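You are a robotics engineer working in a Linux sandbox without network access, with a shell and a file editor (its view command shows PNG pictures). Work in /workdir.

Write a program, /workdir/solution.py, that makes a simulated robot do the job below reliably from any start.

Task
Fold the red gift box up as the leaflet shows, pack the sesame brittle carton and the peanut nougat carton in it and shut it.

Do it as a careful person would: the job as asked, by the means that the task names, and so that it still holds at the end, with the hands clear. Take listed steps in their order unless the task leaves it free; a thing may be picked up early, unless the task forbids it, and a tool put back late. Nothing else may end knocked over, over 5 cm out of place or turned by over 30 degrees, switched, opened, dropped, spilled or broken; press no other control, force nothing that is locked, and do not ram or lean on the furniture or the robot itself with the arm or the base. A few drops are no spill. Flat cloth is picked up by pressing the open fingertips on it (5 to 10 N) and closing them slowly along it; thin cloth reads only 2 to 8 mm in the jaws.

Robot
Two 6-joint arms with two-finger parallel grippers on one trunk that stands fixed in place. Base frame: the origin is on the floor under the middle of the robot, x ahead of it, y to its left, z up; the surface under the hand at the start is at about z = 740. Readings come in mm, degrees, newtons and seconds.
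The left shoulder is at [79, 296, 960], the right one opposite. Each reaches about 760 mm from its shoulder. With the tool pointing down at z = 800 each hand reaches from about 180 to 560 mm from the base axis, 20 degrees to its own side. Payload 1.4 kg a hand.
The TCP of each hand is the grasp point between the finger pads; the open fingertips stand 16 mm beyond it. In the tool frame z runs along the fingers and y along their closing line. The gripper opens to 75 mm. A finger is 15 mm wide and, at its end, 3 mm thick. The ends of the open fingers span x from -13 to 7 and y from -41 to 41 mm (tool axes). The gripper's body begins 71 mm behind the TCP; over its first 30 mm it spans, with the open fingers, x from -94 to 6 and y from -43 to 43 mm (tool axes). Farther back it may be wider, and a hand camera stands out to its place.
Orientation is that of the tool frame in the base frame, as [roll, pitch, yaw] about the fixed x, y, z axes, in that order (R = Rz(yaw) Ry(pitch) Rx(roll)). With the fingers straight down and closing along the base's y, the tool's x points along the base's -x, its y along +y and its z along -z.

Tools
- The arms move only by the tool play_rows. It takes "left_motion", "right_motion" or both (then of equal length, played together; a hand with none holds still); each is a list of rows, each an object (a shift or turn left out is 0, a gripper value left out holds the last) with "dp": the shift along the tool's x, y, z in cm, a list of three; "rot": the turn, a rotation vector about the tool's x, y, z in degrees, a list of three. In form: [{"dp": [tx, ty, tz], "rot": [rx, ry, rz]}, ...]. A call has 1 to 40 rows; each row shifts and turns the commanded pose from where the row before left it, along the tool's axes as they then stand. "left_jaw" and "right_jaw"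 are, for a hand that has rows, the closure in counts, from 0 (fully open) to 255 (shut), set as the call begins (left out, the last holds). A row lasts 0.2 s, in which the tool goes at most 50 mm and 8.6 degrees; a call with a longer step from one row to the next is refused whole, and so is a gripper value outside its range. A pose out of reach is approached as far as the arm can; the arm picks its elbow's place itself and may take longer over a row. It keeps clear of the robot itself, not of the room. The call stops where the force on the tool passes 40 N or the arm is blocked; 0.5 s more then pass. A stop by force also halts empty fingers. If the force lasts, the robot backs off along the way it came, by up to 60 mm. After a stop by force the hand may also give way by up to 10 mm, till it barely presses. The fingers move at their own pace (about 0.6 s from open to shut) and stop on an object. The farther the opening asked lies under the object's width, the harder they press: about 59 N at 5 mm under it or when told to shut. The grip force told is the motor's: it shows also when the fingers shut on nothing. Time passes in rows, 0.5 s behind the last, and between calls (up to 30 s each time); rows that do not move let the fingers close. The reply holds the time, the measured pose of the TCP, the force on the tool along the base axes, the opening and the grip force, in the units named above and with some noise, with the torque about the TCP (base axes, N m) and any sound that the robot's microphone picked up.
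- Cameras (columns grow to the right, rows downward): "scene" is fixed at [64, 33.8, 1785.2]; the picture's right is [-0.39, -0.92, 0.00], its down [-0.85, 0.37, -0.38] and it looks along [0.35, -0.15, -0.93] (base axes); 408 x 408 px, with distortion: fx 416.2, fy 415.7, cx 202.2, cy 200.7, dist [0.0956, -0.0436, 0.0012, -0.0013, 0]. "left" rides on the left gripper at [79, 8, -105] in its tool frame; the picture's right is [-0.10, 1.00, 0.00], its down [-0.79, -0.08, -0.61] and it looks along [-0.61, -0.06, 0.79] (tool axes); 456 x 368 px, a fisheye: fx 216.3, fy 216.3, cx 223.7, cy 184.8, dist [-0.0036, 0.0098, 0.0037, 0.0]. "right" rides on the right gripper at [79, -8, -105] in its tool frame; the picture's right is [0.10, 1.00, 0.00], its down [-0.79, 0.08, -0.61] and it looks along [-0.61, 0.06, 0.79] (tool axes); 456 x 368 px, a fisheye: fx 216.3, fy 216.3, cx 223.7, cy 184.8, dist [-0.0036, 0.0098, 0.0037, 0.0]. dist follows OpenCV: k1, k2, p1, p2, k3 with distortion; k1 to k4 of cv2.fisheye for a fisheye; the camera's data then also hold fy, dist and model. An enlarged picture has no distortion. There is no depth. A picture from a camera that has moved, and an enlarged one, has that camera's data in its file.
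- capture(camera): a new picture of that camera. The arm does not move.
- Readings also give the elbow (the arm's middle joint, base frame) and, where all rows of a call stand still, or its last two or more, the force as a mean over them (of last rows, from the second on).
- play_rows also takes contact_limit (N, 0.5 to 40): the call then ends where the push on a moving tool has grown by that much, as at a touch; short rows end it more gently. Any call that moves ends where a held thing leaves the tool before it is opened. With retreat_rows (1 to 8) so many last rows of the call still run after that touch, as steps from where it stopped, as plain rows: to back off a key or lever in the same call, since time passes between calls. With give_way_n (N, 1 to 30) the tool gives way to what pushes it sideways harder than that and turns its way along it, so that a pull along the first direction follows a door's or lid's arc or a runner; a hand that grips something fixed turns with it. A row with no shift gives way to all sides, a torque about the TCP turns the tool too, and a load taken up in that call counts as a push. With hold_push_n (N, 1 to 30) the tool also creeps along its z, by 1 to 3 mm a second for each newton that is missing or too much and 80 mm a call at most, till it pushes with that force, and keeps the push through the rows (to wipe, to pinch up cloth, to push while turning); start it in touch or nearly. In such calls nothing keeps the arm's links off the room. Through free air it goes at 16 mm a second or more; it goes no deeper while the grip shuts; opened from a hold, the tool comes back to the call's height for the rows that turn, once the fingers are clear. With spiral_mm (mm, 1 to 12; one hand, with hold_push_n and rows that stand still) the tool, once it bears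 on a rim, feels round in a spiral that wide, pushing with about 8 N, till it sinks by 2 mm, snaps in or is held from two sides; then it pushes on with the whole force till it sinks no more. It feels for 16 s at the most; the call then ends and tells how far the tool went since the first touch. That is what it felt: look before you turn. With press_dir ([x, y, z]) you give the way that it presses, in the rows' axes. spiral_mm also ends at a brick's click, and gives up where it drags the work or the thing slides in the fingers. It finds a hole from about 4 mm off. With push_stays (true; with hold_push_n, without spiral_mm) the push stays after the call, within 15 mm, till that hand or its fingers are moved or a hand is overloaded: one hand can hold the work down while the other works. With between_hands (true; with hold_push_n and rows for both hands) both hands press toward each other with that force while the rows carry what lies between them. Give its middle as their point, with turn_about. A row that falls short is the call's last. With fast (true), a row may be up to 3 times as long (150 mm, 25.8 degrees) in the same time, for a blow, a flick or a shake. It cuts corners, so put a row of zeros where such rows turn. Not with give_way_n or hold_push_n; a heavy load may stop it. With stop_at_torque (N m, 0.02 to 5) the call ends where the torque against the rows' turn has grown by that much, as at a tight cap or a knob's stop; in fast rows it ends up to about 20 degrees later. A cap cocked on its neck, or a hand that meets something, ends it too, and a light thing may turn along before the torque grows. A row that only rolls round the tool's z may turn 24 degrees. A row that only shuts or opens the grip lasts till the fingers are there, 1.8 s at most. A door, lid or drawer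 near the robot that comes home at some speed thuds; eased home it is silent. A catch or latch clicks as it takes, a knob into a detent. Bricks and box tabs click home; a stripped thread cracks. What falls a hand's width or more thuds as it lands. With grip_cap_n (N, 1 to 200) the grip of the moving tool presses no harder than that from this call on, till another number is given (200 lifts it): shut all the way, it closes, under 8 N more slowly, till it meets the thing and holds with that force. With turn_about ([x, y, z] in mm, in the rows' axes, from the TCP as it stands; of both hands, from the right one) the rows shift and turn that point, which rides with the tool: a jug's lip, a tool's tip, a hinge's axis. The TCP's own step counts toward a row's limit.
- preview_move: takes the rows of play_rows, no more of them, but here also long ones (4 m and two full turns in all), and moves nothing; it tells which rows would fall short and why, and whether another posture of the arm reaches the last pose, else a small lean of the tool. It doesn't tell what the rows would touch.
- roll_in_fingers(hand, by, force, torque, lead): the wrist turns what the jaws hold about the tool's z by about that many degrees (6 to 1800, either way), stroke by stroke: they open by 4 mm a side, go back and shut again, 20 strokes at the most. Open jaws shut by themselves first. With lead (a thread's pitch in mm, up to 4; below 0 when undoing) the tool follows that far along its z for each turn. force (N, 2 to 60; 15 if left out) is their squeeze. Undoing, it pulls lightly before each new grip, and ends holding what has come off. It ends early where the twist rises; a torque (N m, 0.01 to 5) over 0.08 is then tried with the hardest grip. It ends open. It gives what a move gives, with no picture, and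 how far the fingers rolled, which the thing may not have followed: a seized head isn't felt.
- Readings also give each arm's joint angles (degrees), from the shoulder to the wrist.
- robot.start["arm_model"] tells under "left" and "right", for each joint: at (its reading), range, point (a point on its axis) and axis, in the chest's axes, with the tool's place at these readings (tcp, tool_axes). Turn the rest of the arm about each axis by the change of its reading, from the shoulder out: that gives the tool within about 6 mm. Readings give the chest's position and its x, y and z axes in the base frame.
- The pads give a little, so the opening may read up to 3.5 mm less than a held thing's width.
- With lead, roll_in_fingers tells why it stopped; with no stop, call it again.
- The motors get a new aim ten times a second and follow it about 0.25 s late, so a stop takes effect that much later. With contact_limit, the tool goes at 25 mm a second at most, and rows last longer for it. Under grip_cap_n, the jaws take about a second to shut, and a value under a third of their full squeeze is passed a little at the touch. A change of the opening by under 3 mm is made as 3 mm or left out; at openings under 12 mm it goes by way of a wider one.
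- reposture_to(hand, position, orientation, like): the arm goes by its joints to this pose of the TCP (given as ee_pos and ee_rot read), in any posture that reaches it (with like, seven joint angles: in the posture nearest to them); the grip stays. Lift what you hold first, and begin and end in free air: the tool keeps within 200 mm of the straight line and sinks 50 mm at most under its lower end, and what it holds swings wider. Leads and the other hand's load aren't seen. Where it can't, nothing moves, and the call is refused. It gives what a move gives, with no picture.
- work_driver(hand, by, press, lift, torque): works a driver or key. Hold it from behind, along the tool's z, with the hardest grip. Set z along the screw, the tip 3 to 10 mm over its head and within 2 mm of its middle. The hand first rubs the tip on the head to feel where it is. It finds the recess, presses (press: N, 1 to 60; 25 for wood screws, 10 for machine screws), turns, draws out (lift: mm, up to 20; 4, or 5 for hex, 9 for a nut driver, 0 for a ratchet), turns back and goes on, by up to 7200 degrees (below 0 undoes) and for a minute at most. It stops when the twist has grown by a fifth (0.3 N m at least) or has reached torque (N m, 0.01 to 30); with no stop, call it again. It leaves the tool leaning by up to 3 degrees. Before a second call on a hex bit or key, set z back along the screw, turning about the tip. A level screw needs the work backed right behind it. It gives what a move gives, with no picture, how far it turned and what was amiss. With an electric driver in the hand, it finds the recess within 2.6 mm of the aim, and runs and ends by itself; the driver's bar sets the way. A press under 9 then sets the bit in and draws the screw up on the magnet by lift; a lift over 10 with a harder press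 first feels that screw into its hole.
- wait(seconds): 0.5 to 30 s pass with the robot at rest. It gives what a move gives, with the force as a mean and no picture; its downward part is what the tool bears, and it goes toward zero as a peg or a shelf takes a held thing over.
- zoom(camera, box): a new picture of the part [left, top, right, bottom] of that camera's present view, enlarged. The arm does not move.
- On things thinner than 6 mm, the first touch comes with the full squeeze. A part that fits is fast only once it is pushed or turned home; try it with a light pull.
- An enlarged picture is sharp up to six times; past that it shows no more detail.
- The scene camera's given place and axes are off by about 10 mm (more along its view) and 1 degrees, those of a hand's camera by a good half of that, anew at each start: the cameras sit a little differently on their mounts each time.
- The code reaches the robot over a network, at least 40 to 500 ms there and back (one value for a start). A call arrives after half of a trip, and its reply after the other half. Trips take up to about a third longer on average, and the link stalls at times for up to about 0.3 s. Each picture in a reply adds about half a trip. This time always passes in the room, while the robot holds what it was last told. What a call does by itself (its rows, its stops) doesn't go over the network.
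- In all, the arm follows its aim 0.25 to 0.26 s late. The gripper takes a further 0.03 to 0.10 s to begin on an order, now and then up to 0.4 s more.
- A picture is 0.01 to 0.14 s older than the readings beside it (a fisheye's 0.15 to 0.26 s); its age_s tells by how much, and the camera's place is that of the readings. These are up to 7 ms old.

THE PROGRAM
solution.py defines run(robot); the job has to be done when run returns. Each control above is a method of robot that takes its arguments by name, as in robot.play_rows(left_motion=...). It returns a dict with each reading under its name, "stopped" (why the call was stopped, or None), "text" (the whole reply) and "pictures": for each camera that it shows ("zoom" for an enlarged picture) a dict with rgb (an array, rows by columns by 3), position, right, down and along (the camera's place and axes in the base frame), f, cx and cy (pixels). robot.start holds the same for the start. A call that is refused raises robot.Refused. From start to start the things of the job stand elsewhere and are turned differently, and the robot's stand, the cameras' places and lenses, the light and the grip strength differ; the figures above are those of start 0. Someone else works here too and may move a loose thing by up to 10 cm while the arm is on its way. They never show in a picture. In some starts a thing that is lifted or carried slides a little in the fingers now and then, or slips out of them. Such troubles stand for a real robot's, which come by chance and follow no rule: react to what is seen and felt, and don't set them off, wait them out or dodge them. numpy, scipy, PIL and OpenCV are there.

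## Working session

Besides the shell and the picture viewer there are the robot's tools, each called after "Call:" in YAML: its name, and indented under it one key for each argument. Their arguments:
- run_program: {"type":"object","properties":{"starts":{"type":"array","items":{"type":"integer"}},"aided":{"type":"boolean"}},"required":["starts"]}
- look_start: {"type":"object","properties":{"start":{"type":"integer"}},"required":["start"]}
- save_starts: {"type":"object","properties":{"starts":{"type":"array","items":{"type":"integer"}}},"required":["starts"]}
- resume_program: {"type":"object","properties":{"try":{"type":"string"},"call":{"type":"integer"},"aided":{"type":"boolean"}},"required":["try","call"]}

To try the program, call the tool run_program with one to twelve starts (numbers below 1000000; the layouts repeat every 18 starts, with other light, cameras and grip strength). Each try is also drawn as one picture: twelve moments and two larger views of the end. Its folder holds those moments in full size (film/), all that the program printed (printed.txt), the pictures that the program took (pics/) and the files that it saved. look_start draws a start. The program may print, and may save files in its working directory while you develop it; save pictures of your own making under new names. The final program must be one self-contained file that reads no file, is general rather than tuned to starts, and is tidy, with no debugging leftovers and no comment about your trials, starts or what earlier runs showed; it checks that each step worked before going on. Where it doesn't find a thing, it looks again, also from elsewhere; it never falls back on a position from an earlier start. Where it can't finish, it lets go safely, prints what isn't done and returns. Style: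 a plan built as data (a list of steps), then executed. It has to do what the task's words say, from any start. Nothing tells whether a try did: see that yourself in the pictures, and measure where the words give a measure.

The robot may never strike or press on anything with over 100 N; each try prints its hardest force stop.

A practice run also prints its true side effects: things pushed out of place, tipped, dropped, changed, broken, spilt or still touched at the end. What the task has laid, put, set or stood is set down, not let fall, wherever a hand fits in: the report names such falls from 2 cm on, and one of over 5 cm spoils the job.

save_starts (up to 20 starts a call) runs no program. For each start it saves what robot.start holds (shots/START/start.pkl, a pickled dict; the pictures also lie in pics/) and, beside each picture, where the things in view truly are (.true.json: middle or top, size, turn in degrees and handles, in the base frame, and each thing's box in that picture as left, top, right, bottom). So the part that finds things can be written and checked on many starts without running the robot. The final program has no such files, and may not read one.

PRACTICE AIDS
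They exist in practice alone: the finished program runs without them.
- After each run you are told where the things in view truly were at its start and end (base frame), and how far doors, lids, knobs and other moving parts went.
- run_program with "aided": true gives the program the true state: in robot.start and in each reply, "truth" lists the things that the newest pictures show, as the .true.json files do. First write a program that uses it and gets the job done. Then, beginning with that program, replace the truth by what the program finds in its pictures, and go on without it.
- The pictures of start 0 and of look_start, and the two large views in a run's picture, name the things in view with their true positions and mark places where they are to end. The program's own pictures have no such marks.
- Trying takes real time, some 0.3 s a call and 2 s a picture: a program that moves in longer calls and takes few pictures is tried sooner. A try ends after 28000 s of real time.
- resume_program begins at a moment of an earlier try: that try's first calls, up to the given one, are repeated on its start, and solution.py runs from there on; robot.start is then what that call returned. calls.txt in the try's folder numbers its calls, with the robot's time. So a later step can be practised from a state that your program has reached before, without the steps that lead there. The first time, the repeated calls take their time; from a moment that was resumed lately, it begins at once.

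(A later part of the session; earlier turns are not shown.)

```bash
cd /workdir; cat src/h_pose.py; cat src/y_plan.py src/z_run.py
```

```text
# ---------------------------------------------------------------- where the hands go
# All in the box frame and written for the right hand; the left hand takes the mirror image.

WATCH = aim((150, -40, 150), -20, (35, -12))
OTHER_WATCH = aim((170, -70, 190), -60, (10, -15))
SURVEY = [aim((200, -40, 210), -90), aim((190, 10, 190), -65, (10, -18))]
CLOSE_VIEWS = [aim((40, -40, 150), -70), aim((60, -60, 110), -10, (20, 0)),
               aim((10, -50, 110), -120, (5, -20)), aim((30, 0, 100), -50, (25, -20))]
BESIDE_LID = aim((170, 100, 100), -80, (25, -20))
ASIDE = aim((260, -50, 190), -70, (10, -5))

FINGER_BACK = ring(np.array([(6.5, -62), (6.5, 16), (-4, 16), (-14, 2), (-30, -18), (-48, -34), (-65, -43), (-90, -50)]), 2)
FINGER_THICKNESS = np.interp(-FINGER_BACK[:, 1], [-16, 0, 15, 35, 55, 70], [3, 5.5, 8, 15, 23, 24])


def folded(**angles):
    """The blank with these creases, on both sides alike, at these angles and the others flat."""
    return Shape([angles.get(fold.split(' ', 1)[-1].replace(' ', '_'), 0) for fold in FOLDS])


def keyed(keys, at):
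    """The row of a table at this value of its first column."""
    keys = np.array(keys, float)
    return np.array([np.interp(at, keys[:, 0], column) for column in keys.T[1:]])


def touching(shape, name, waypoint, opening=0.0, sides=(-1, 1)):
    """The waypoint, shifted square to a panel till the fingers just touch the panel's outer face."""
    fingers = np.vstack([np.c_[FINGER_BACK[:, 0], side * (opening / 2 + thick), FINGER_BACK[:, 1]]
                         for side in sides for thick in (0 * FINGER_THICKNESS, FINGER_THICKNESS)])
    i = NAMES.index(name)
    points = ((fingers - waypoint[9:]) @ tool(*waypoint[3:6]).T + waypoint[:3] - shape.shift[i]) @ shape.rot[i]
    over = within(OUTLINES[i], points[:, :2])
    return shifted(waypoint, *-shape.normal(name) * points[over, 2].max()) if over.any() else waypoint


def pinching(shape, name, at, bearing, force=(0, 0, 0), point=TIP):
    """The fingers either side of a panel at a point of it, coming from this bearing on the flat blank."""
    rot = shape.rot[NAMES.index(name)] @ turn(UP, bearing) @ np.array([[0, 0, -1], [-1, 0, 0], [0, 1, 0]])
    return aim_axes(shape.place(name, (*at, CARD / 2)), rot, force, point)


def pinning(at, heading, lean):
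    """Both open fingertips on the flat card, the hand leaning toward its camera."""
    lean = lean * vec(cos(heading), sin(heading))
    return aim(vec(at, 1), heading, lean, point=lowest(heading, lean))


ON_LID = pinning((48, 165), -35, 30)
ON_SIDE_WALL = pinning((178, -5), 0, 32)


def spanning(finger, out, heading, lean, opening, tilt=0.0, force=0.0, share=1.0):
    """One fingertip on the card at a place and the other toward out, the hand tipped over the first by tilt.

    The first finger takes this share of the force.
    """
    lean = lean * vec(cos(heading), sin(heading))
    point = lowest(heading, lean)
    point[1] = (opening / 2 + 2) * (1 - 2 * share) * np.sign(tool(heading)[:, 1] @ out)
    rot = turn(np.cross(out, UP), tilt - 2) @ tool(heading, *lean)
    return aim_axes(finger + share * CARD * UP + (opening + 4) * (1 - share) * out, rot, -force * UP, point)


def lid_lift(back, lid, wing, force=0.0):
    """The pinch on the wing by which the lid and the back wall are raised; it swivels as they rise."""
    shape = folded(back=back, lid=lid, wing=wing)
    bearing = np.interp(back, [0, 15, 30, 45, 60, 75], [-15, -12, 0, 15, 32, 48])
    return pinching(shape, 'right wing', (98, 166), bearing, force * shape.normal('back'), vec(0, 0, 8))


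def lid_push(back):
    """The same pinch, keeping the lid about upright while the back wall leans into the box."""
    return lid_lift(back, np.interp(back, [70, 146, 163], [87, 103, 116]) - back, np.interp(back, [75, 109], [42, 17]))


def front_push(angle):
    shape = folded(front=angle)
    return aim(shape.place('front', (30, -99.5, -2)), 0, (10, -25), np.interp(angle, [30, 100], [1, 3]) * shape.normal('front'))


EAR_WAYS = {   # the ear's angle, the hand's heading and lean, and the angle to which the ear's wall gives
    'front': [(-10, -120, 30, 0, 88), (45, -105, 33, -8, 90), (90, -55, 33, -16, 87), (125, -28, 20, -8, 82),
              (160, -20, 5, -2, 78)],
    'back': [(-25, -108, 50, -24, 88), (55, -106, 48, -27, 88), (95, -88, 34, -37, 86), (125, -88, 10, -42, 80),
             (165, -88, -2, -42, 77)]}


def ear_push(wall, angle):
    heading, lean_x, lean_y, upright = keyed(EAR_WAYS[wall], angle)
    shape, name = folded(**{wall: upright, wall + '_ear': angle}), f'right {wall} ear'
    way = 1 if wall == 'front' else -1
    force = np.interp(angle, [0, 90], [0.3, 1.2]) * vec(-sin(angle), way * cos(angle), 0)
    return touching(shape, name, aim(shape.place(name, (114.5, -way * 73.5, -4)), heading, (lean_x, lean_y), force))


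def ear_pinch(back, ear, force=(0, 0, 0)):
    return pinching(folded(back=back, back_ear=ear), 'right back ear', (106, 86.5), 62, force)


def wall_pinch(y=-53.8, z=37.0, tilt=0.0):
    """The pinch on the front wall; tilt lifts the box's far side."""
    rot, pivot = turn((0, 1, 0), tilt), vec(78, 0, 0)
    return aim_axes(pivot + rot @ (vec(46, y, z) - pivot) + UP * tilt / 4, rot @ tool(0, 33, 0))


def side_push(outer, rest, force):
    """The shut fingers under the side wall; rest is the bend of its other two creases together."""
    shape = folded(outer=outer, top=rest / 2, inner=rest / 2)
    lean = keyed([(8, 47, -18), (45, 40, -18), (90, 20, -20)], outer)
    start = aim(shape.place('right inner', (178, -18, -4)), -90, lean, force * shape.normal('right inner'))
    return touching(shape, 'right inner', start)


def side_roll(angle, outer=90.0, force=0.0):
    """The inner one of the open fingers behind the inner wall, which stands at this angle to the floor."""
    shape = folded(outer=outer, top=(angle - outer) / 2, inner=(angle - outer) / 2)
    lean = np.interp(angle, [45, 90, 150, 180, 220, 270], [30, 25, 20, 15, 11, 0]), -20
    start = aim(shape.place('right inner', (181, -20, -3)), -90, lean, force * shape.normal('right inner'), TIP + [0, 26.5, 0])
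    return touching(shape, 'right inner', start, 50, (1,))


def side_squeeze(x=75.6, z=20.0, force=0.0):
    """The fingers astride the doubled side wall."""
    return aim((x, -20, z), -90, (0, -14), (0, 0, -force))


def wing_pinch(lid, wing, force=0.0):
    return pinching(folded(back=89.5, lid=lid, wing=wing), 'right wing', (101, 178), 24, (0, 0, -force))


def tuck_pinch(lid, tuck, force=0.0):
    return pinching(folded(back=89.5, lid=lid, tuck=tuck), 'tuck', (42, 244), 25, (0, 0, -force))


def lid_corner(lid, out=0.0, off=0.0, up=0.0, force=(0, 0, 0)):
    """One finger behind the lid and the other, 50 mm ahead of it, on the wing."""
    shape = folded(back=89.5, lid=lid)
    rot = turn((1, 0, 0), np.interp(lid, [-15, 10, 50], [12, 15, 40])) @ tool(-135, 20, 20)
    start = aim_axes(shape.place('lid', (68.5, 175.6, 33)), rot, force, vec(6, -25, 16))
    return shifted(touching(shape, 'lid', start, 50, (1,)), *vec(out, 0, 0) + shape.rot[NAMES.index('lid')] @ vec(0, up, -off))


def ridge_span(tuck):
    """The opening of fingers that hold lid and tuck 32 mm either side of their crease."""
    return 64 * cos(tuck / 2) + CARD * sin(tuck / 2)


def ridge_grip(lid, tuck, lean, force=0.0):
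    """The fingers astride the crease between lid and tuck."""
    rot = turn((1, 0, 0), lean) @ tool(0, 8, 0)
    at = folded(back=89.5, lid=lid, tuck=tuck).place('tuck', (25, 248.4, 0))
    return aim_axes(at, rot, (0, 0, -force), vec(5, ridge_span(tuck) / 2, 16))


def lid_press(lid, opening, force=0.0):
    """The rear one of the open fingers on the lid."""
    at = folded(back=89.5, lid=lid).place('lid', (15, 184.4, 0))
    return aim(at, 0, (8, 0), (0, 0, -force), vec(5, -opening / 2, 16))


# ---------------------------------------------------------------- the plan

Step = namedtuple('Step', 'name action place creases check')
Place = namedtuple('Place', 'x yaw inset slack')    # inset: the least distance from the table's front edge
ASKEW = Place(370, -128, 100, 12)                   # the front wall's end is clear of the robot's body
FAR = Place(390, -90, 62, 14)
NEAR = Place(352, -90, 62, 13)
ABOUT_NEAR = NEAR._replace(slack=24)
TRIES = 4


def bent(*limits):
    """A check that each of these creases, given with its least angle, is bent at least so far."""
    return lambda job: all(job.angle(fold) >= least for fold, least in limits)


def make_plan():
    """The steps in their order: what each is called, what it does, the creases it moves and its check."""
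    plan = [Step('find the blank and the cartons', Job.survey, None, [], lambda job: len(job.cartons) == len(CARTONS)),
            Step('learn how the arms stand', Job.calibrate, ASKEW, [], lambda job: job.arms_known),
            Step('lift the front wall', Job.lift_front_wall, ASKEW, ['front'], bent(('front', 21))),
            Step('lift a wing', Job.lift_wing, ASKEW, ['right wing'], bent(('right wing', 7))),
            Step('raise the back wall', Job.raise_back_wall, FAR, ['back', 'lid', 'right wing'], bent(('back', 83))),
            Step('raise the front wall', Job.raise_front_wall, FAR, ['front'], bent(('front', 78)))]
    plan += [Step(f'fold the {side} {wall} ear in', partial(Job.fold_ear, hand=side, wall=wall), NEAR,
                  [f'{side} {wall} ear', wall], bent((f'{side} {wall} ear', 72)))
             for side in ('right', 'left') for wall in ('back', 'front')]
    plan += [Step(f'raise the {side} side wall', partial(Job.raise_side_wall, side=side), ABOUT_NEAR,
                  [side + ' outer', 'front'], bent((side + ' outer', 30))) for side in ('right', 'left')]
    plan += [Step(f'roll the {side} inner wall in', partial(Job.lock_side_wall, side=side), ABOUT_NEAR,
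                  [side + ' outer', side + ' top', side + ' inner'], partial(Job.stands_locked, side=side))
             for side in ('left', 'right')]
    plan += [Step(f'pack the {name} carton', partial(Job.pack, name=name), ABOUT_NEAR, [], partial(Job.in_box, name=name))
             for name in CARTONS]
    lid = ['lid', 'tuck', 'left wing', 'right wing']
    plan += [Step('fold the wings', Job.fold_wings, NEAR, lid, bent(('left wing', 42), ('right wing', 42))),
             Step('fold the tuck', Job.fold_tuck, NEAR, lid, bent(('tuck', 50))),
             Step('lead the wings into the box', Job.enter_wings, NEAR, lid,
                  bent(('lid', 22), ('left wing', 75), ('right wing', 75))),
             Step('shut the lid', Job.shut_lid, ABOUT_NEAR, lid, bent(('lid', 84)))]
    return plan


def carry_out(job, step):
    """Does a step till its check is met; returns whether it is."""
    job.place, job.loose, sure = step.place, step.creases, True
    for tries_left in range(TRIES, -1, -1):
        try:
            if job.table and not sure:
                job.find_box()
            sure = False
            if step.check(job) or not tries_left:
                break
            if step.place:
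                job.arrange()
            expected = step.action(job)
            job.watch()
            job.look(drift=4, expect=expected)
            sure = True
        except Setback as setback:
            print(f'{step.name}: {setback}')
            job.withdraw()
    return step.check(job)


def run(robot):
    job, plan = Job(robot), make_plan()
    for number, step in enumerate(plan):
        if not carry_out(job, step):
            job.withdraw()
            print('Not done:', '; '.join(step.name for step in plan[number:]))
            return
    print('The box is folded, packed and shut.')
```

```bash
cd /workdir; cat src/i_bench.py
```

```text
# ---------------------------------------------------------------- looking, carrying and shifting

HELD = TIP - [0, 0, 2]      # the point of the tool that is in the middle of a carton
HAND_ROOM = [np.array([(x, y0, 0), (x, y1, 0), (-x, y1, 0), (-x, y0, 0)])
             for x, y0, y1 in ((265, -60, 40), (175, -135, 112))] + [
             np.array([(0, 100, 0), (230, 100, 0), (230, 230, 0), (0, 230, 0)])]


def other(hand):
    return HANDS[hand == 'left']


class Bench:
    """The table with the box and the cartons on it, as the hands see and shift them."""

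    def __init__(self, robot):
        self.rig = Rig(robot)
        self.belief, self.go = self.rig.belief, self.rig.go
        self.table = None
        self.cartons = {}           # name: pose and size, of those that have been found
        self.carried = None         # the hand that holds a carton and where it took it
        self.place = None           # where the step under way needs the box
        self.loose = []             # creases that the step under way may have left at any angle
        self.moved = 0.0            # how far the box was from where the last look expected it
        self.belief.mean[Belief.BOX] = 350, 0, -90

    def angle(self, fold):
        return self.belief.angle(fold)

    def stand(self):
        """A frame at the box, as far as both hands can comfortably follow it."""
        x, y, yaw = self.belief.pose
        return vec(np.clip(x, 280, 420), np.clip(y, -70, 50), np.clip(wrap(yaw + 90), -12, 12) - 90)

    # ------------------------------------------------------------ looking

    def views(self, poses):
        """A shot from each of these poses with each hand."""
        shots = []
        for pose in poses:
            self.watch(pose=pose)
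            for hand in HANDS:
                shots.append(self.rig.shot(hand))
                self.rig.learn_fingers(shots[-1])
        return shots

    def survey(self):
        """Finds the flat blank, maps the table and finds the cartons."""
        shots = self.views(SURVEY)
        self.belief.put_in_room(shots)
        self.belief.mean[Belief.BOX] = seek_box(shots, self.belief.shape, (400, -70), 160, range(0, 360, 15))
        self.belief.loosen(15)
        if np.median([self.belief.fit(shot) for shot in shots]) < 0.6:
            raise Setback('the blank was not found')
        shots += self.learn_arms()
        self.belief.put_in_room(shots)
        self.table = Table(shots)
        for name in CARTONS:
            self.find_carton(name, shots)
            pose, size = self.cartons[name]
            self.table.free |= self.table.layer(placed(cuboid(size + [36, 36, 0]), pose))

    def learn_arms(self):
        """Shows the flat blank to each hand from several sides, which tells how its arm truly stands."""
        shots, frame = [], self.stand()
        for hand in HANDS:
            self.go({other(hand): [ASIDE]}, frame, jaws={other(hand): 75})
            for pose in CLOSE_VIEWS:
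                self.go({hand: [pose]}, frame, rest=1)
                shots += self.look([hand], drift=0.2)
                self.rig.learn_fingers(shots[-1])
        self.watch()
        return shots

    def watch(self, hands=HANDS, pose=WATCH):
        self.go({hand: [pose] for hand in hands}, self.stand(), jaws=dict.fromkeys(hands, 75), rest=2, roughly=True)
        for hand in self.rig.astray.intersection(hands):
            self.rig.start_afresh(hand)

    def look(self, hands=HANDS, drift=2.0, expect=None, spread=10):
        """Learns how the box stands from new pictures; expect has the likely angles of creases just bent.

        If the box is not about where it should be, it is sought, and a Setback tells that it has moved.
        """
        belief = self.belief
        for fold, angle in (expect or {}).items():
            if belief.free[FOLDS.index(fold)]:
                belief.assume(fold, angle, spread)
        shots = [self.rig.shot(hand) for hand in hands]
        before = belief.pose
        if match_box(belief, shots, drift) < 0.6:
            belief.put_in_room(shots)
            belief.mean[Belief.BOX] = seek_box(shots, belief.shape, before, 110, before[2] + np.arange(-45, 46, 15))
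            if match_box(belief, shots, 10) < 0.6:
                belief.mean[Belief.BOX] = before
                raise Setback('the box does not look as it should')
        self.moved = np.abs(belief.pose - before).max()
        return shots

    def check_unmoved(self, hand):
        """A last look before the hand touches the box."""
        self.look([hand], drift=4)
        if self.moved > 20:
            raise Setback('the box has moved')

    def find_box(self):
        """Looks at the box anew, trusting little of what was believed, and from elsewhere if need be."""
        for pose in (WATCH, OTHER_WATCH, *SURVEY):
            self.watch(pose=pose)
            try:
                return self.look(drift=10, expect={fold: self.angle(fold) for fold in self.loose}, spread=25)
            except Setback:
                continue
        raise Setback('the box was not found')

    def find_carton(self, name, shots=()):
        """Finds a carton in these shots, or else in new ones from above."""
        self.cartons.pop(name, None)
        for poses in ((), SURVEY, (ASIDE, OTHER_WATCH)):
            shots = self.views(poses) if poses else shots
            self.belief.put_in_room(shots)
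            found = seek_carton(shots, name, self.table)
            if found:
                self.cartons[name] = found
                return
        raise Setback(f'the {name} carton was not found')

    def in_box(self, name):
        if name not in self.cartons or self.angle('left inner') < 80:
            return False
        x, y, _ = self.belief.to_box(vec(self.cartons[name][0][:2], TABLE))
        return abs(x) < 35 and abs(y) < 42

    # ------------------------------------------------------------ letting go

    def withdraw(self):
        """Sets down what is carried, lets go of the card and takes both hands up."""
        rig = self.rig
        if self.carried and rig.opening(self.carried[0]) > 10:
            hand, taken = self.carried
            self.attempt(rig.move, {hand: [shifted(taken, z=90), shifted(taken, z=12)]})
            self.attempt(rig.move, {hand: [taken]}, speed=20)
        self.carried = None
        low = {hand: rig.present(hand) for hand in HANDS if rig.present(hand)[2] < TABLE + 145}
        if low:
            self.attempt(rig.move, {hand: [backed_off(w, 0)] for hand, w in low.items()}, rest=3, grip_cap_n=200,
                         jaws={hand: min(75, rig.opening(hand) + 20) for hand in low})
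        for hand, waypoint in low.items():
            away = backed_off(waypoint, 50)
            self.attempt(rig.move, {hand: [away]}, speed=50)
            self.attempt(rig.move, {hand: [shifted(rig.present(hand), z=max(0, TABLE + 160 - rig.present(hand)[2]))]})

    @staticmethod
    def attempt(move, *arguments, **options):
        """Makes a move that may well fall short."""
        try:
            move(*arguments, roughly=True, **options)
        except Setback as setback:
            print('while letting go:', setback)

    # ------------------------------------------------------------ the cartons

    def grasp(self, hand, pose, height, lean):
        """The waypoint, in the room, of a hand that has a carton by its long sides, leaning toward its camera."""
        easiest = self.rig.natural(hand, pose) + (-10 if hand == 'left' else 10)
        heading = easiest + wrap(pose[2] - easiest, 180)
        return aim(vec(pose[:2], TABLE + height), heading, lean * vec(cos(heading), sin(heading)), point=HELD)

    def way_to_take(self, name):
        """A hand that reaches the carton, and how far it has to lean."""
        pose = self.cartons[name][0]
        for hand in HANDS if pose[1] > -60 else HANDS[::-1]:
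            for lean in (14, 26, 2, 36, -10, -22):
                if self.rig.reaches(hand, [self.grasp(hand, pose, height, lean) for height in (9, 50, 110)]):
                    return hand, lean
        raise Setback(f'the {name} carton is out of reach')

    def take(self, name):
        """Comes down on a carton, looking as it goes, and lifts it a little; returns the hand and its lean."""
        rig, height = self.rig, 110
        hand, lean = self.way_to_take(name)
        self.go({other(hand): [ASIDE]}, self.stand())
        self.go({hand: [shifted(ASIDE, x=-30, z=-40)]}, self.stand())
        for _ in range(5):
            before = self.cartons.pop(name)[0]
            rig.move({hand: [self.grasp(hand, before, height, lean)]}, jaws={hand: 62}, rest=2, grip_cap_n=20)
            shots = [rig.shot(hand)]
            self.belief.put_in_room(shots)
            found = seek_carton(shots, name, self.table)
            if not found:
                raise Setback(f'the {name} carton is not where it was')
            pose, size = self.cartons[name] = found
            near = np.linalg.norm(pose[:2] - before[:2]) < 12 and abs(wrap(pose[2] - before[2], 180)) < 10
            if near and height < 110:
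                break
            height = 50 if near else 110
        else:
            raise Setback(f'the {name} carton does not lie still')
        taken = self.grasp(hand, pose, 9, lean)
        rig.move({hand: [shifted(taken, z=28)]})
        rig.move({hand: [taken]}, speed=40, rest=1)
        del self.cartons[name]
        rig.jaws({hand: 0}, grip_cap_n=20)
        if not size[1] - 6 < rig.opening(hand) < size[1] + 3:
            raise Setback(f'the fingers missed the {name} carton')
        self.carried = hand, taken
        self.carry(name, size, [shifted(taken, z=32)])
        return hand, lean, size

    def carry(self, name, size, path, **options):
        hand = self.carried[0]
        self.rig.move({hand: path}, **options)
        if self.rig.opening(hand) < size[1] - 6:
            raise Setback(f'the {name} carton has slipped out')

    def set_down(self, name, size, down, away):
        """Lowers the carried carton to a waypoint, lets go, leaves by a path and sees where it lies."""
        hand = self.carried[0]
        self.carry(name, size, [shifted(down, z=8)], speed=60)
        self.carry(name, size, [pushing(down, (0, 0, 0.5))], speed=20, rest=1)
        self.carried = None
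        self.rig.move({hand: [down]}, jaws={hand: size[1] + 8}, rest=3)
        self.rig.move({hand: away}, speed=80, rest=1)
        self.rig.jaws({hand: 75})
        self.find_carton(name, [self.rig.shot(hand)])

    def in_the_way(self, name, needed):
        pose, size = self.cartons[name]
        return not self.in_box(name) and (self.table.layer(placed(cuboid(size), pose)) & needed).any()

    def parking_place(self, name, needed, wanted):
        """A free place for a carton, off the cells that are needed and, if there is one, off those wanted too."""
        table = self.table
        hand, lean = self.way_to_take(name)
        things = 1 - table.free | table.layer([points for key, (pose, size) in self.cartons.items() if key != name
                                               for points in placed(cuboid(size), pose)])
        cells = np.argwhere(table.free)
        places = table.CORNER + table.CELL * cells[(cells % 2 == 0).all(1)]
        poses = np.vstack([np.c_[places, np.full(len(places), yaw)] for yaw in (0, 30, 60, 90, 120, 150)])
        outline = np.array([(x, y) for x in np.linspace(-56, 56, 9) for y in (-20, 0, 20)])
        along = np.c_[cos(poses[:, 2]), sin(poses[:, 2])]
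        points = poses[:, None, :2] + outline[:, :1] * along[:, None] + outline[:, 1:] * along[:, None, ::-1] * [-1, 1]
        margin = table.read(table.clearance(things), points) - 8 - 14 * (np.abs(outline[:, 0]) < 30)
        distance = np.linalg.norm(poses[:, :2] - self.cartons[name][0][:2], axis=1)
        for taken in (needed | wanted, needed):
            room = np.minimum(margin, table.read(table.clearance(taken), points) - 8).min(1)
            merit = np.minimum(room, 12) - distance / 40
            for i in sorted(np.flatnonzero(room >= 0), key=lambda i: -merit[i])[:300]:
                if self.rig.reaches(hand, [self.grasp(hand, poses[i], height, lean) for height in (9, 50, 110)]):
                    return poses[i]
        raise Setback(f'there is no room for the {name} carton')

    def clear(self, needed, wanted):
        """Puts aside each carton that lies on the cells that are needed."""
        for name in CARTONS:
            if name not in self.cartons:
                self.find_carton(name)
            if self.in_the_way(name, needed):
                pose = self.parking_place(name, needed, wanted)
                hand, lean, size = self.take(name)
                down = self.grasp(hand, pose, 9, lean)
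                self.carry(name, size, [shifted(down, z=32)])
                self.set_down(name, size, down, [shifted(down, z=100)])
                self.go({hand: [shifted(ASIDE, x=-30, z=-40)]}, self.stand())
                self.watch()

    # ------------------------------------------------------------ the box's place

    def work_place(self):
        """The pose at which the hands get at the box best for the step under way, as far as the table has room."""
        outline = np.vstack(placed(self.belief.shape.rings(), vec(0, 0, self.place.yaw)))
        farthest = self.table.back - outline[:, 0].max() - 12
        return vec(max(self.table.front + self.place.inset, min(self.place.x, farthest)), 0, self.place.yaw)

    def route(self):
        """Poses by which the box gets to the work place: to its depth and square first, then sideways."""
        pose, goal = self.belief.pose, self.work_place()
        swing = wrap(goal[2] - pose[2])
        strokes = int(np.ceil(abs(swing) / 45)) * (abs(swing) > 12)
        turns = [vec(goal[0], pose[1], pose[2] + swing * k / strokes) for k in range(1, strokes + 1)]
        return [pose] + turns + [vec(goal[:2], pose[2] + swing)]

    def in_place(self):
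        off = self.belief.pose - self.work_place()
        return abs(off[0]) < self.place.slack and abs(off[1]) < 1.5 * self.place.slack and abs(wrap(off[2])) < self.place.slack / 3

    def work_room(self, pose):
        """The cells that the box and the hands need for the folding, with the box at this pose."""
        lid_flat = self.angle('back') < 45
        return self.table.layer(placed(self.belief.shape.rings() + HAND_ROOM[:2 + lid_flat], pose))

    def arrange(self):
        """Brings the box to the work place and clears the room round it."""
        for _ in range(8):
            if self.in_place():
                room = self.work_room(self.belief.pose)
                return self.clear(room, room)
            route, rings = self.route(), self.belief.shape.rings()
            poses = [pose for a, b in zip(route, route[1:]) for pose in np.linspace(a, b, 12)]
            swept = self.table.layer([points for pose in poses for points in placed(rings, pose)])
            self.clear(cv2.dilate(swept, np.ones((3, 3))), self.work_room(route[-1]))
            self.look(drift=4)
            if self.moved < 10:
                (self.drag if self.angle('left outer') + self.angle('right outer') < 15 else self.pull)(route[1])
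                self.belief.mean[Belief.BOX] = route[1]
                self.watch()
                self.look(drift=10)
        raise Setback('the box did not come to its place')

    def drag(self, goal, press=3.5):
        """Slides the blank to a pose under the fingertips of both hands."""
        rig, start = self.rig, self.belief.pose
        swing, flat = goal[2] - start[2], self.angle('back') < 15
        shares = np.linspace(0, 1, int(abs(swing) / 8) + 3)
        touch, slide = {}, {}
        for hand, side in zip(HANDS, (1, -1)):
            spot = turn(UP, -swing / 2) @ vec(0, 92 * side, 0) if flat else turn(UP, start[2]) @ vec(-178 * side, -15, 0)
            track = [vec((start + t * (goal - start))[:2], TABLE + 0.6) + turn(UP, swing * t) @ spot for t in shares]
            touch[hand] = []
            for at in track:
                stretch = np.linalg.norm((at - rig.arms[hand].points[0])[:2])
                heading, lean = 180 - 80 * side, (-np.interp(stretch, [400, 660], [0, 30]), 28 * side)
                touch[hand].append(aim(at, heading, lean, point=lowest(heading, lean)))
            ways = np.diff(track, axis=0)
            ways /= np.maximum(np.linalg.norm(ways, axis=1, keepdims=True), 3)
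            slide[hand] = [pushing(w, 0.55 * (press + 1) * way - press * UP) for w, way in zip(touch[hand][1:], ways)]
        rig.move({hand: [shifted(touch[hand][0], z=100), shifted(touch[hand][0], z=45)] for hand in HANDS}, rest=2,
                 jaws=dict.fromkeys(HANDS, 0), grip_cap_n=200)
        self.look(drift=4)
        if self.moved > 12:
            raise Setback('the box has moved')
        rig.move({hand: [shifted(touch[hand][0], z=9)] for hand in HANDS}, speed=80)
        rig.move({hand: [touch[hand][0], pushing(touch[hand][0], -press * UP)] for hand in HANDS}, speed=20)
        rig.move({hand: slide[hand] + [pushing(touch[hand][-1], -press * UP)] for hand in HANDS}, speed=50)
        rig.move({hand: [shifted(touch[hand][-1], z=z) for z in (10, 100)] for hand in HANDS})

    def pinch(self, poses, cap=200, **options):
        """Shuts the fingers of each hand at its waypoint and feels that they have card between them."""
        self.go({hand: [pose] for hand, pose in poses.items()}, jaws=dict.fromkeys(poses, 0), rest=5, grip_cap_n=cap, **options)
        for hand in poses:
            if not 0.5 < self.rig.opening(hand) < 5:
                raise Setback(f'the {hand} fingers missed the card')

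    def pinch_front_wall(self, hand):
        """Takes the front wall between the fingers, which also sets it upright."""
        y = -53.5 - 40 * cos(self.angle('front'))
        self.go({hand: [wall_pinch(y, 100)]}, jaws={hand: 40})
        self.go({hand: [wall_pinch(y)]}, speed=80)
        self.pinch({hand: wall_pinch()}, speed=25)

    def free_front_wall(self, hand):
        self.go({hand: [wall_pinch()]}, jaws={hand: 40}, rest=2)
        self.go({hand: [wall_pinch(z=105)]})
        self.watch([hand])

    def pull(self, goal):
        """Moves the half-folded box to a pose by its front wall."""
        hand = 'right' if self.belief.pose[1] < 40 else 'left'
        self.pinch_front_wall(hand)
        self.go({hand: [pushing(wall_pinch(z=39), 0.3 * UP)]}, goal, speed=40)
        self.belief.mean[Belief.BOX] = goal
        self.free_front_wall(hand)
```

```bash
cd /workdir; cat src/j_job.py
```

```text
# ---------------------------------------------------------------- folding and packing

def springs_back_to(angle):
    """Where a crease comes to rest that was bent this far."""
    return 0.6 * (angle - 13)


class Job(Bench):
    """The steps of the leaflet. Each begins and ends with both hands watching the box."""

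    def __init__(self, robot):
        super().__init__(robot)
        self.arms_known = False
        self.locked = set()         # sides whose tabs have clicked home

    def calibrate(self):
        self.learn_arms()
        self.arms_known = True

    def pin(self, hand, pose, force):
        """Presses the flat card to the table with this force."""
        self.go({hand: [backed_off(pose, 70), backed_off(pose, 9)]}, jaws={hand: 75})
        self.go({hand: [pose, pushing(pose, force)]}, speed=20)

    def unpin(self, hand, pose):
        self.go({hand: [pose, backed_off(pose, 80)]}, speed=100)

    def bend(self, hand, pose, angles, force, most):
        """Pushes a crease through these angles, as hard as it takes to keep up; returns the angle reached."""
        for angle in angles:
            waypoint, way = pose(angle), (pose(angle + 1) - pose(angle - 1))[:3] / 2
            for _ in range(3):
                self.go({hand: [pushing(waypoint, force * unit(way))]}, speed=50)
                lag = (waypoint[:3] - self.rig.felt(hand, waypoint[9:])) @ unit(way)
                force = np.clip(force + np.clip(0.12 * lag, -1, 1.2), 0, most)
                if lag < 5:
                    break
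        return angle - lag / np.linalg.norm(way)

    def prise(self, hand, fold, crease, edge, heading, lean, top, press, grip):
        """Squeezes a flat panel between its crease and its free edge, and tips it up to the angle top."""
        rig, crease, edge = self.rig, vec(crease, 0), vec(edge, 0)
        out, width = unit(edge - crease), np.linalg.norm(edge - crease)
        finger, wide = crease - 9 * out, width + 13

        def pose(*arguments, **options):
            return spanning(finger, out, heading, lean, *arguments, **options)

        self.go({other(hand): [ASIDE]}, self.stand())
        self.go({hand: [shifted(pose(wide), z=50)]}, jaws={hand: wide}, rest=1, grip_cap_n=200)
        self.check_unmoved(hand)
        start, tilt = max(0, self.angle(fold)), 0
        self.go({hand: [shifted(pose(wide), z=8)]}, speed=60)
        finger = finger - rig.off(hand, pose(wide))
        self.go({hand: [pose(wide, share=0.5), pose(wide, 0, press, 0.6)]}, speed=22)
        self.go({hand: [pose(wide, 0, press, 0.6)]}, jaws={hand: 0}, grip_cap_n=grip, rest=7)
        span = rig.opening(hand)
        finger = finger + rig.off(hand, pose(span))
        for number, ahead in enumerate(np.linspace(0, top - start, int((top - start) / 15) + 2)[1:]):
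            if rig.opening(hand) < min(span, width * cos(start)) - 8:
                break
            span, tilt = rig.opening(hand), ahead
            self.go({hand: [pose(span, tilt, press)]}, jaws={hand: 1 - number % 2}, grip_cap_n=grip, speed=40)
        self.go({hand: [pose(75, tilt, press / 2)]}, jaws={hand: 75}, grip_cap_n=200, rest=2)
        self.go({hand: [pose(75, tilt), backed_off(pose(75, tilt), 25), shifted(pose(75), z=90)]})
        return {fold: springs_back_to(start + tilt)}

    def lift_front_wall(self):
        return self.prise('right', 'front', (-24, -53.5), (-24, -111.8), 0, 12, 52, 18, 10)

    def lift_wing(self):
        self.go({'right': [BESIDE_LID]})
        expected = self.prise('right', 'right wing', (70, 174), (119.7, 174), -90, 34, 38, 14, 7)
        self.go({'right': [BESIDE_LID]})
        return expected

    def pinch_flat_wing(self):
        """Slips a finger under the wing of the flat lid, turns the wing up and takes it."""
        axes = tool(*lid_lift(0, 0, 45)[3:6])

        def lower_finger(at, back=0.0, force=(0, 0, 0)):
            return aim_axes(at, axes, force, vec(1, -12, 15.5 - back))

        self.pin('left', ON_LID, (0, 0, -12))
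        self.go({'right': [BESIDE_LID, lower_finger((130, 166, 40))]}, jaws={'right': 24}, rest=1)
        self.check_unmoved('right')
        self.go({'right': [lower_finger((126, 166, 9))]}, speed=60)
        self.go({'right': [lower_finger((125, 166, 2.5), 0, (0, 0, -1)), lower_finger((112, 166, 2.5), 0, (-3, 0, -1))]}, speed=20)
        path = [lower_finger(folded(wing=wing).place('right wing', (119.7, 166, 0)), back)
                for wing, back in ((20, 7), (30, 9), (40, 12), (46, 16))]
        deep = aim_axes(folded(wing=46).place('right wing', (98, 166, 0)), axes, point=vec(0, -12, 8))
        self.go({'right': path + [deep]}, speed=40)
        self.pinch({'right': lid_lift(0, 0, 45)}, cap=5, speed=20)
        self.unpin('left', ON_LID)
        self.pin('left', ON_SIDE_WALL, (0, 0, -15))

    def raise_back_wall(self):
        """Lifts the lid by its wing and so bends the back wall well past upright, for it springs back."""
        if self.angle('back') < 10:
            self.pinch_flat_wing()
        else:
            self.pin('left', ON_SIDE_WALL, (0, 0, -15))
            self.check_unmoved('right')
            pose = lid_lift(self.angle('back'), self.angle('lid'), self.angle('right wing'))
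            self.go({'right': [backed_off(pose, 50), pose]}, jaws={'right': 30}, speed=80)
            self.pinch({'right': pose}, cap=5)
        self.go({'right': [lid_lift(back, lid, wing, 1) for back, lid, wing in
                           ((15, 5, 45), (30, 9, 45), (45, 11, 45), (60, 13, 45), (75, 15, 42))
                           if back > min(self.angle('back'), 70)]}, speed=40)
        self.pinch({'right': lid_lift(75, 15, 42, 1)})
        reached = self.bend('right', lid_push, (85, 97, 109, 121, 132, 143, 153, 161), 3.5, 12)
        self.rig.call('wait', seconds=25)
        self.go({'right': [lid_lift(125, -33, 18), lid_lift(105, -24, 20), lid_lift(92, -18, 22)]}, speed=40)
        self.rig.jaws({'right': 30})
        self.go({'right': [backed_off(lid_lift(92, -18, 22), 55)]})
        self.unpin('left', ON_SIDE_WALL)
        ears = min(0, 1.4 * (143 - reached))
        return {'back': springs_back_to(reached) + 3, 'lid': -20, 'right wing': 23, 'left back ear': ears, 'right back ear': ears}

    def raise_front_wall(self):
        self.pin('left', ON_SIDE_WALL, (0, 0, -15))
        self.check_unmoved('right')
        self.go({'right': [aim(at, 0, (10, -25)) for at in ((60, -122, 100), (30, -121, 40), (30, -119, 9))]}, jaws={'right': 0})
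        self.go({'right': [aim((30, -107, 9), 0, (10, -25))] + [front_push(a) for a in range(35, 111, 15)]}, speed=50)
        reached = self.bend('right', front_push, (125, 138, 148), 3.2, 9)
        self.rig.call('wait', seconds=25)
        self.go({'right': [backed_off(front_push(a), 0) for a in (120, 100, 75)] + [aim((40, -80, 110), 0, (10, -25))]}, speed=80)
        self.unpin('left', ON_SIDE_WALL)
        return {'front': springs_back_to(reached) + 10}

    def fold_ear(self, hand, wall):
        def push(angle):
            return ear_push(wall, angle)

        way = 1 if wall == 'front' else -1
        self.pin(other(hand), ON_SIDE_WALL, (0, 0, -15))
        self.check_unmoved(hand)
        first = -5 if wall == 'front' else -25
        behind, after = backed_off(shifted(push(first), y=-20 * way), 0), backed_off(push(72), 0)
        over, clear = ((30, 0, 55), (35, 0, 55)) if wall == 'front' else ((50, -5, 45), (50, -25, 50))
        self.go({hand: [shifted(behind, *over), behind]}, jaws={hand: 0})
        self.go({hand: [push(angle) for angle in np.linspace(first, 112, 7)]}, speed=50)
        reached = self.bend(hand, push, (131, 149, 164), 1.2, 3)
        self.go({hand: [backed_off(push(angle), 0) for angle in (140, 112, 92)] + [after, shifted(after, *clear)]}, speed=70)
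        self.unpin(other(hand), ON_SIDE_WALL)
        return {f'{hand} {wall} ear': springs_back_to(reached) - 4, wall: self.angle(wall) - 7}

    def raise_side_wall(self, side):
        """One hand tips the box by its front wall, so that the other gets under the side wall."""
        def low(x, z):
            return aim((x, -18, z), -90, (47, -18))

        holder = other(side)
        self.pinch_front_wall(holder)
        self.look([side], drift=4, expect={'front': 90})
        self.go({side: [low(225, 70), low(212, 14)], holder: [wall_pinch(tilt=7)]}, jaws={side: 0}, rest=1)
        self.go({side: [low(182, 14)]}, speed=60)
        self.go({side: [side_push(25, 3, 0.3)], holder: [wall_pinch()]}, speed=40)
        self.go({side: [side_push(a, a / 9, 0.6) for a in (40, 55, 70, 80, 92)] + [side_push(90, 35, 1)]}, speed=60, rest=10)
        path = [side_push(a, 10, 0) for a in (80, 60, 40)]
        self.go({side: path + [shifted(path[-1], 35, 0, 25), aim((200, -50, 170), -30, (15, -10))]}, speed=80)
        self.free_front_wall(holder)
        return {side + ' outer': 47, side + ' top': 4, side + ' inner': 4, 'front': 82}

    def straighten_back_wall(self, hand):
        """Pulls the back wall upright by its ear, which else stands too high for the side wall to go over it."""
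        back, ear = self.angle('back'), self.angle(hand + ' back ear')
        taken, pulled = ear_pinch(back, ear), ear_pinch(91, 96, (0, -0.3, -1))
        self.go({hand: [shifted(taken, 0, -25, 50), taken]}, jaws={hand: 26})
        self.pinch({hand: taken}, cap=20)
        self.go({hand: [ear_pinch(back, 96), pulled]}, speed=30, rest=1, may_slide=True)
        self.rig.jaws({hand: 26})
        self.go({hand: [shifted(backed_off(pulled, 0), 0, -25, 50)]})
        self.watch([hand])
        self.look([hand], expect={'back': 88, hand + ' outer': self.angle(hand + ' outer')})

    def press_tabs_home(self, side, grip):
        """Holds the doubled side wall lightly and draws the fingers down it, till its tabs click."""
        rig, clicks = self.rig, self.rig.clicks
        for closure in range(3):
            self.go({side: [side_squeeze(force=1)]}, jaws={side: closure}, grip_cap_n=200, speed=30, rest=4, may_slide=True)
            if rig.opening(side) < 6.7 and rig.reading[side + '_grip_force'] > 30:
                break
        height = rig.felt(side)[2]
        for force in (2, *grip + vec(4, 8, 11, 14, 17, 20)):
            if rig.clicks == clicks and rig.felt(side)[2] > 8:
                self.go({side: [side_squeeze(z=height, force=force)]}, jaws={side: 0}, grip_cap_n=grip, speed=30, rest=3, may_slide=True)
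        if rig.clicks > clicks:
            self.locked.add(side)
            self.belief.fix({f'{side} {part}': 89.5 for part in ('outer', 'top', 'inner', 'front ear', 'back ear')})
            self.belief.fix({'front': 89.5, 'back': 88.5})
        here = side_squeeze(z=rig.felt(side)[2])
        self.go({side: [here]}, may_slide=True)
        self.go({side: [here]}, jaws={side: 24 if side in self.locked else 16}, rest=4, grip_cap_n=200)

    def roll_over(self, side):
        """Rolls the inner wall over into the box, which leaves the fingers astride both walls."""
        outer = self.angle(side + ' outer')
        inner = outer + self.angle(side + ' top') + self.angle(side + ' inner')
        if inner > 245:
            return self.go({side: [shifted(side_squeeze(72, 95), y=-20), side_squeeze(72)]}, jaws={side: 36}, speed=80)
        start = shifted(side_roll(inner - 4, outer - 4), x=14)
        self.go({side: [shifted(start, 15, 0, 60), start]}, jaws={side: 50})
        self.go({side: [side_roll(a, min(90, a - inner + outer - 2), 0.8)
                        for a in np.linspace(inner + 2, max(120, inner + 45), 4)]}, speed=60, rest=1)
        self.bend(side, side_roll, [a for a in (140, 160, 180, 200, 218) if a > min(inner + 45, 210)], 1.2, 5)
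        self.go({side: [side_squeeze(68, 26, 2), side_squeeze(68, force=3)]}, jaws={side: 26}, speed=40, may_slide=True)

    def lock_side_wall(self, side):
        """One hand holds the front wall upright while the other doubles the side wall over the ears."""
        holder = other(side)
        self.pinch_front_wall(holder)
        self.look([side], drift=4, expect={'front': 90})
        if self.angle('back') < 85 and self.angle(side + ' inner') < 30:
            self.straighten_back_wall(side)
        self.roll_over(side)
        for grip in (7, 10, 13):
            self.press_tabs_home(side, grip)
            if side in self.locked:
                break
            self.go({side: [side_squeeze(force=-3)]}, speed=30, may_slide=True)
        self.go({side: [shifted(side_squeeze(z=95), y=-20)]}, jaws={side: 24 if side in self.locked else 40}, may_slide=True)
        self.free_front_wall(holder)
        if side not in self.locked:
            raise Setback('the tabs did not click')

    def stands_locked(self, side):
        return side in self.locked

    def pack(self, name):
        """Lays a carton in the box: the first along the back wall, the second before it."""
        if name not in self.cartons:
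            self.find_carton(name)
        first = not any(self.in_box(key) for key in CARTONS)
        y, tilt = (26, -17) if first else (-23, 8)
        hand, lean, size = self.take(name)

        def over(x, y, z, tilt=0.0):
            waypoint = aim_axes((x, y, z), turn((1, 0, 0), -tilt) @ tool(0, lean, 0), point=HELD)
            return in_room(hand, waypoint, self.belief.pose)

        beside = vec(over(215, -10, 45)[:3], self.carried[1][3:])
        self.carry(name, size, [beside, over(205, -25, 92)], rest=1)
        self.check_unmoved(other(hand))
        self.carry(name, size, [over(0, 0, 92), over(0, 0.8 * y, 72, tilt), over(0, y, 45, tilt)], speed=90)
        self.set_down(name, size, over(0, y, CARD + 1 + 9 * cos(tilt) + 20 * abs(sin(tilt)), tilt),
                      [over(0, 0.8 * y, 45, tilt), over(0, 0.4 * y, 70, tilt / 2), over(0, -5, 105)])

    def fold_wings(self):
        """Each hand bends its wing past square, in turn, while the other steadies the lid."""
        def both(right, left, **options):
            self.go({'right': right, 'left': left}, **options)

        def at(wing, lid=-12):
            return wing_pinch(lid, wing, 1)

        taken = {hand: wing_pinch(self.angle('lid'), self.angle(hand + ' wing')) for hand in HANDS}
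        self.go({hand: [backed_off(pose, 50), pose] for hand, pose in taken.items()}, jaws=dict.fromkeys(HANDS, 30), speed=80, rest=1)
        self.pinch(taken)
        both([at(25, -20), at(45)], [at(25, -20), at(45)], speed=70)
        both([at(45)], [at(wing) for wing in (65, 85, 108)], speed=70, rest=25)
        both([at(wing) for wing in (45, 45, 65, 85, 108)], [at(80), at(55)], speed=70, rest=25)
        both([at(80, -3), at(55, -3)], [at(55, -3)], speed=70)
        last = wing_pinch(-3, 55)
        both([last], [last], jaws=dict.fromkeys(HANDS, 30), rest=3)
        both([backed_off(last, 50)], [backed_off(last, 50)])
        return {'left wing': 55, 'right wing': 55, 'lid': -17}

    def fold_tuck(self):
        taken = tuck_pinch(self.angle('lid'), self.angle('tuck'))
        self.go({'right': [shifted(taken, 80, -30, 0), shifted(taken, x=42), taken]}, jaws={'right': 30}, speed=100, rest=1)
        self.pinch({'right': taken})
        self.go({'right': [tuck_pinch(*key) for key in ((-10, 30), (-18, 60, 1), (-30, 90, 2), (-42, 112, 2))
                           if key[1] > self.angle('tuck')]}, speed=60)
        self.rig.call('wait', seconds=20)
        last = tuck_pinch(-4, 62)
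        self.go({'right': [tuck_pinch(-25, 85), last]}, speed=60)
        self.go({'right': [last]}, jaws={'right': 30}, rest=3)
        self.go({'right': [shifted(last, x=45), shifted(last, 110, -30, 0)]})
        return {'tuck': 64, 'lid': -15, 'right wing': 50}

    def enter_wings(self):
        """Both hands press the wings in and lower the lid till the wings are between the side walls."""
        def both(path, **options):
            self.go(dict.fromkeys(HANDS, path), **options)

        lid = min(self.angle('lid'), 20)
        both([lid_corner(lid, 75, 8, 25), lid_corner(lid, 42, 8), lid_corner(lid, 30, 4)], jaws=dict.fromkeys(HANDS, 50), speed=80, rest=1)
        path = [lid_corner(lid + 3, 18, 1, force=(-0.3, -0.5, -0.5))]
        path += [lid_corner(angle, out, force=(-0.7, -0.5, -0.5)) for angle, out in ((lid + 8, 8), (0, 0), (15, 0), (30, 0)) if angle > lid + 4]
        both(path + [lid_corner(angle, up=4, force=(-0.6, -0.6, -1)) for angle in (45, 58)], speed=50, rest=1)
        both([lid_corner(58, 12, up=4, force=(0, 0, -0.7))], speed=40, rest=20)
        both([lid_corner(58, 12, 10, 4), lid_corner(58, 20, 25, 4), lid_corner(58, 100, 25, 4)], speed=50)
        return {'lid': 35, 'left wing': 87, 'right wing': 87, 'tuck': self.angle('tuck')}

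    def shut_lid(self):
        """Squeezes the tuck under, leads it in behind the front wall and presses the lid down."""
        def grip(lid, tuck, force=0.0):
            pose = ridge_grip(lid, tuck, min(lid + tuck / 2 - 90, 40), force)
            self.go({'right': [pose]}, jaws={'right': ridge_span(tuck)}, speed=40, rest=1)

        lid, tuck = self.angle('lid'), self.angle('tuck')
        self.go({'left': [ASIDE]})
        path = [ridge_grip(angle, tuck, -4) for angle in (lid - 14, lid, (lid + 54) / 2, 54)]
        self.go({'right': [shifted(path[0], 90, 0, 10), path[0]]}, jaws={'right': ridge_span(tuck)}, speed=100, grip_cap_n=200)
        self.go({'right': path[1:]}, speed=50, rest=1)
        for angle in (80, 95, 106, 116, 126, 136, 146):
            grip(54, angle, np.interp(angle, [80, 126], [0, 1.5]))
        for lid, tuck in ((62, 146), (69, 146), (69, 133), (69, 120)):
            grip(lid, tuck, 1.5)
        opening = ridge_span(120) + 8
        self.rig.jaws({'right': opening})
        self.go({'right': [lid_press(69, opening, 1)]}, speed=40)
        self.go({'right': [lid_press(80, opening, 2), lid_press(90, opening, 3)]}, speed=30, rest=5)
        self.go({'right': [shifted(lid_press(90, opening), z=50)]})
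        return {'lid': 88, 'tuck': 90}
```

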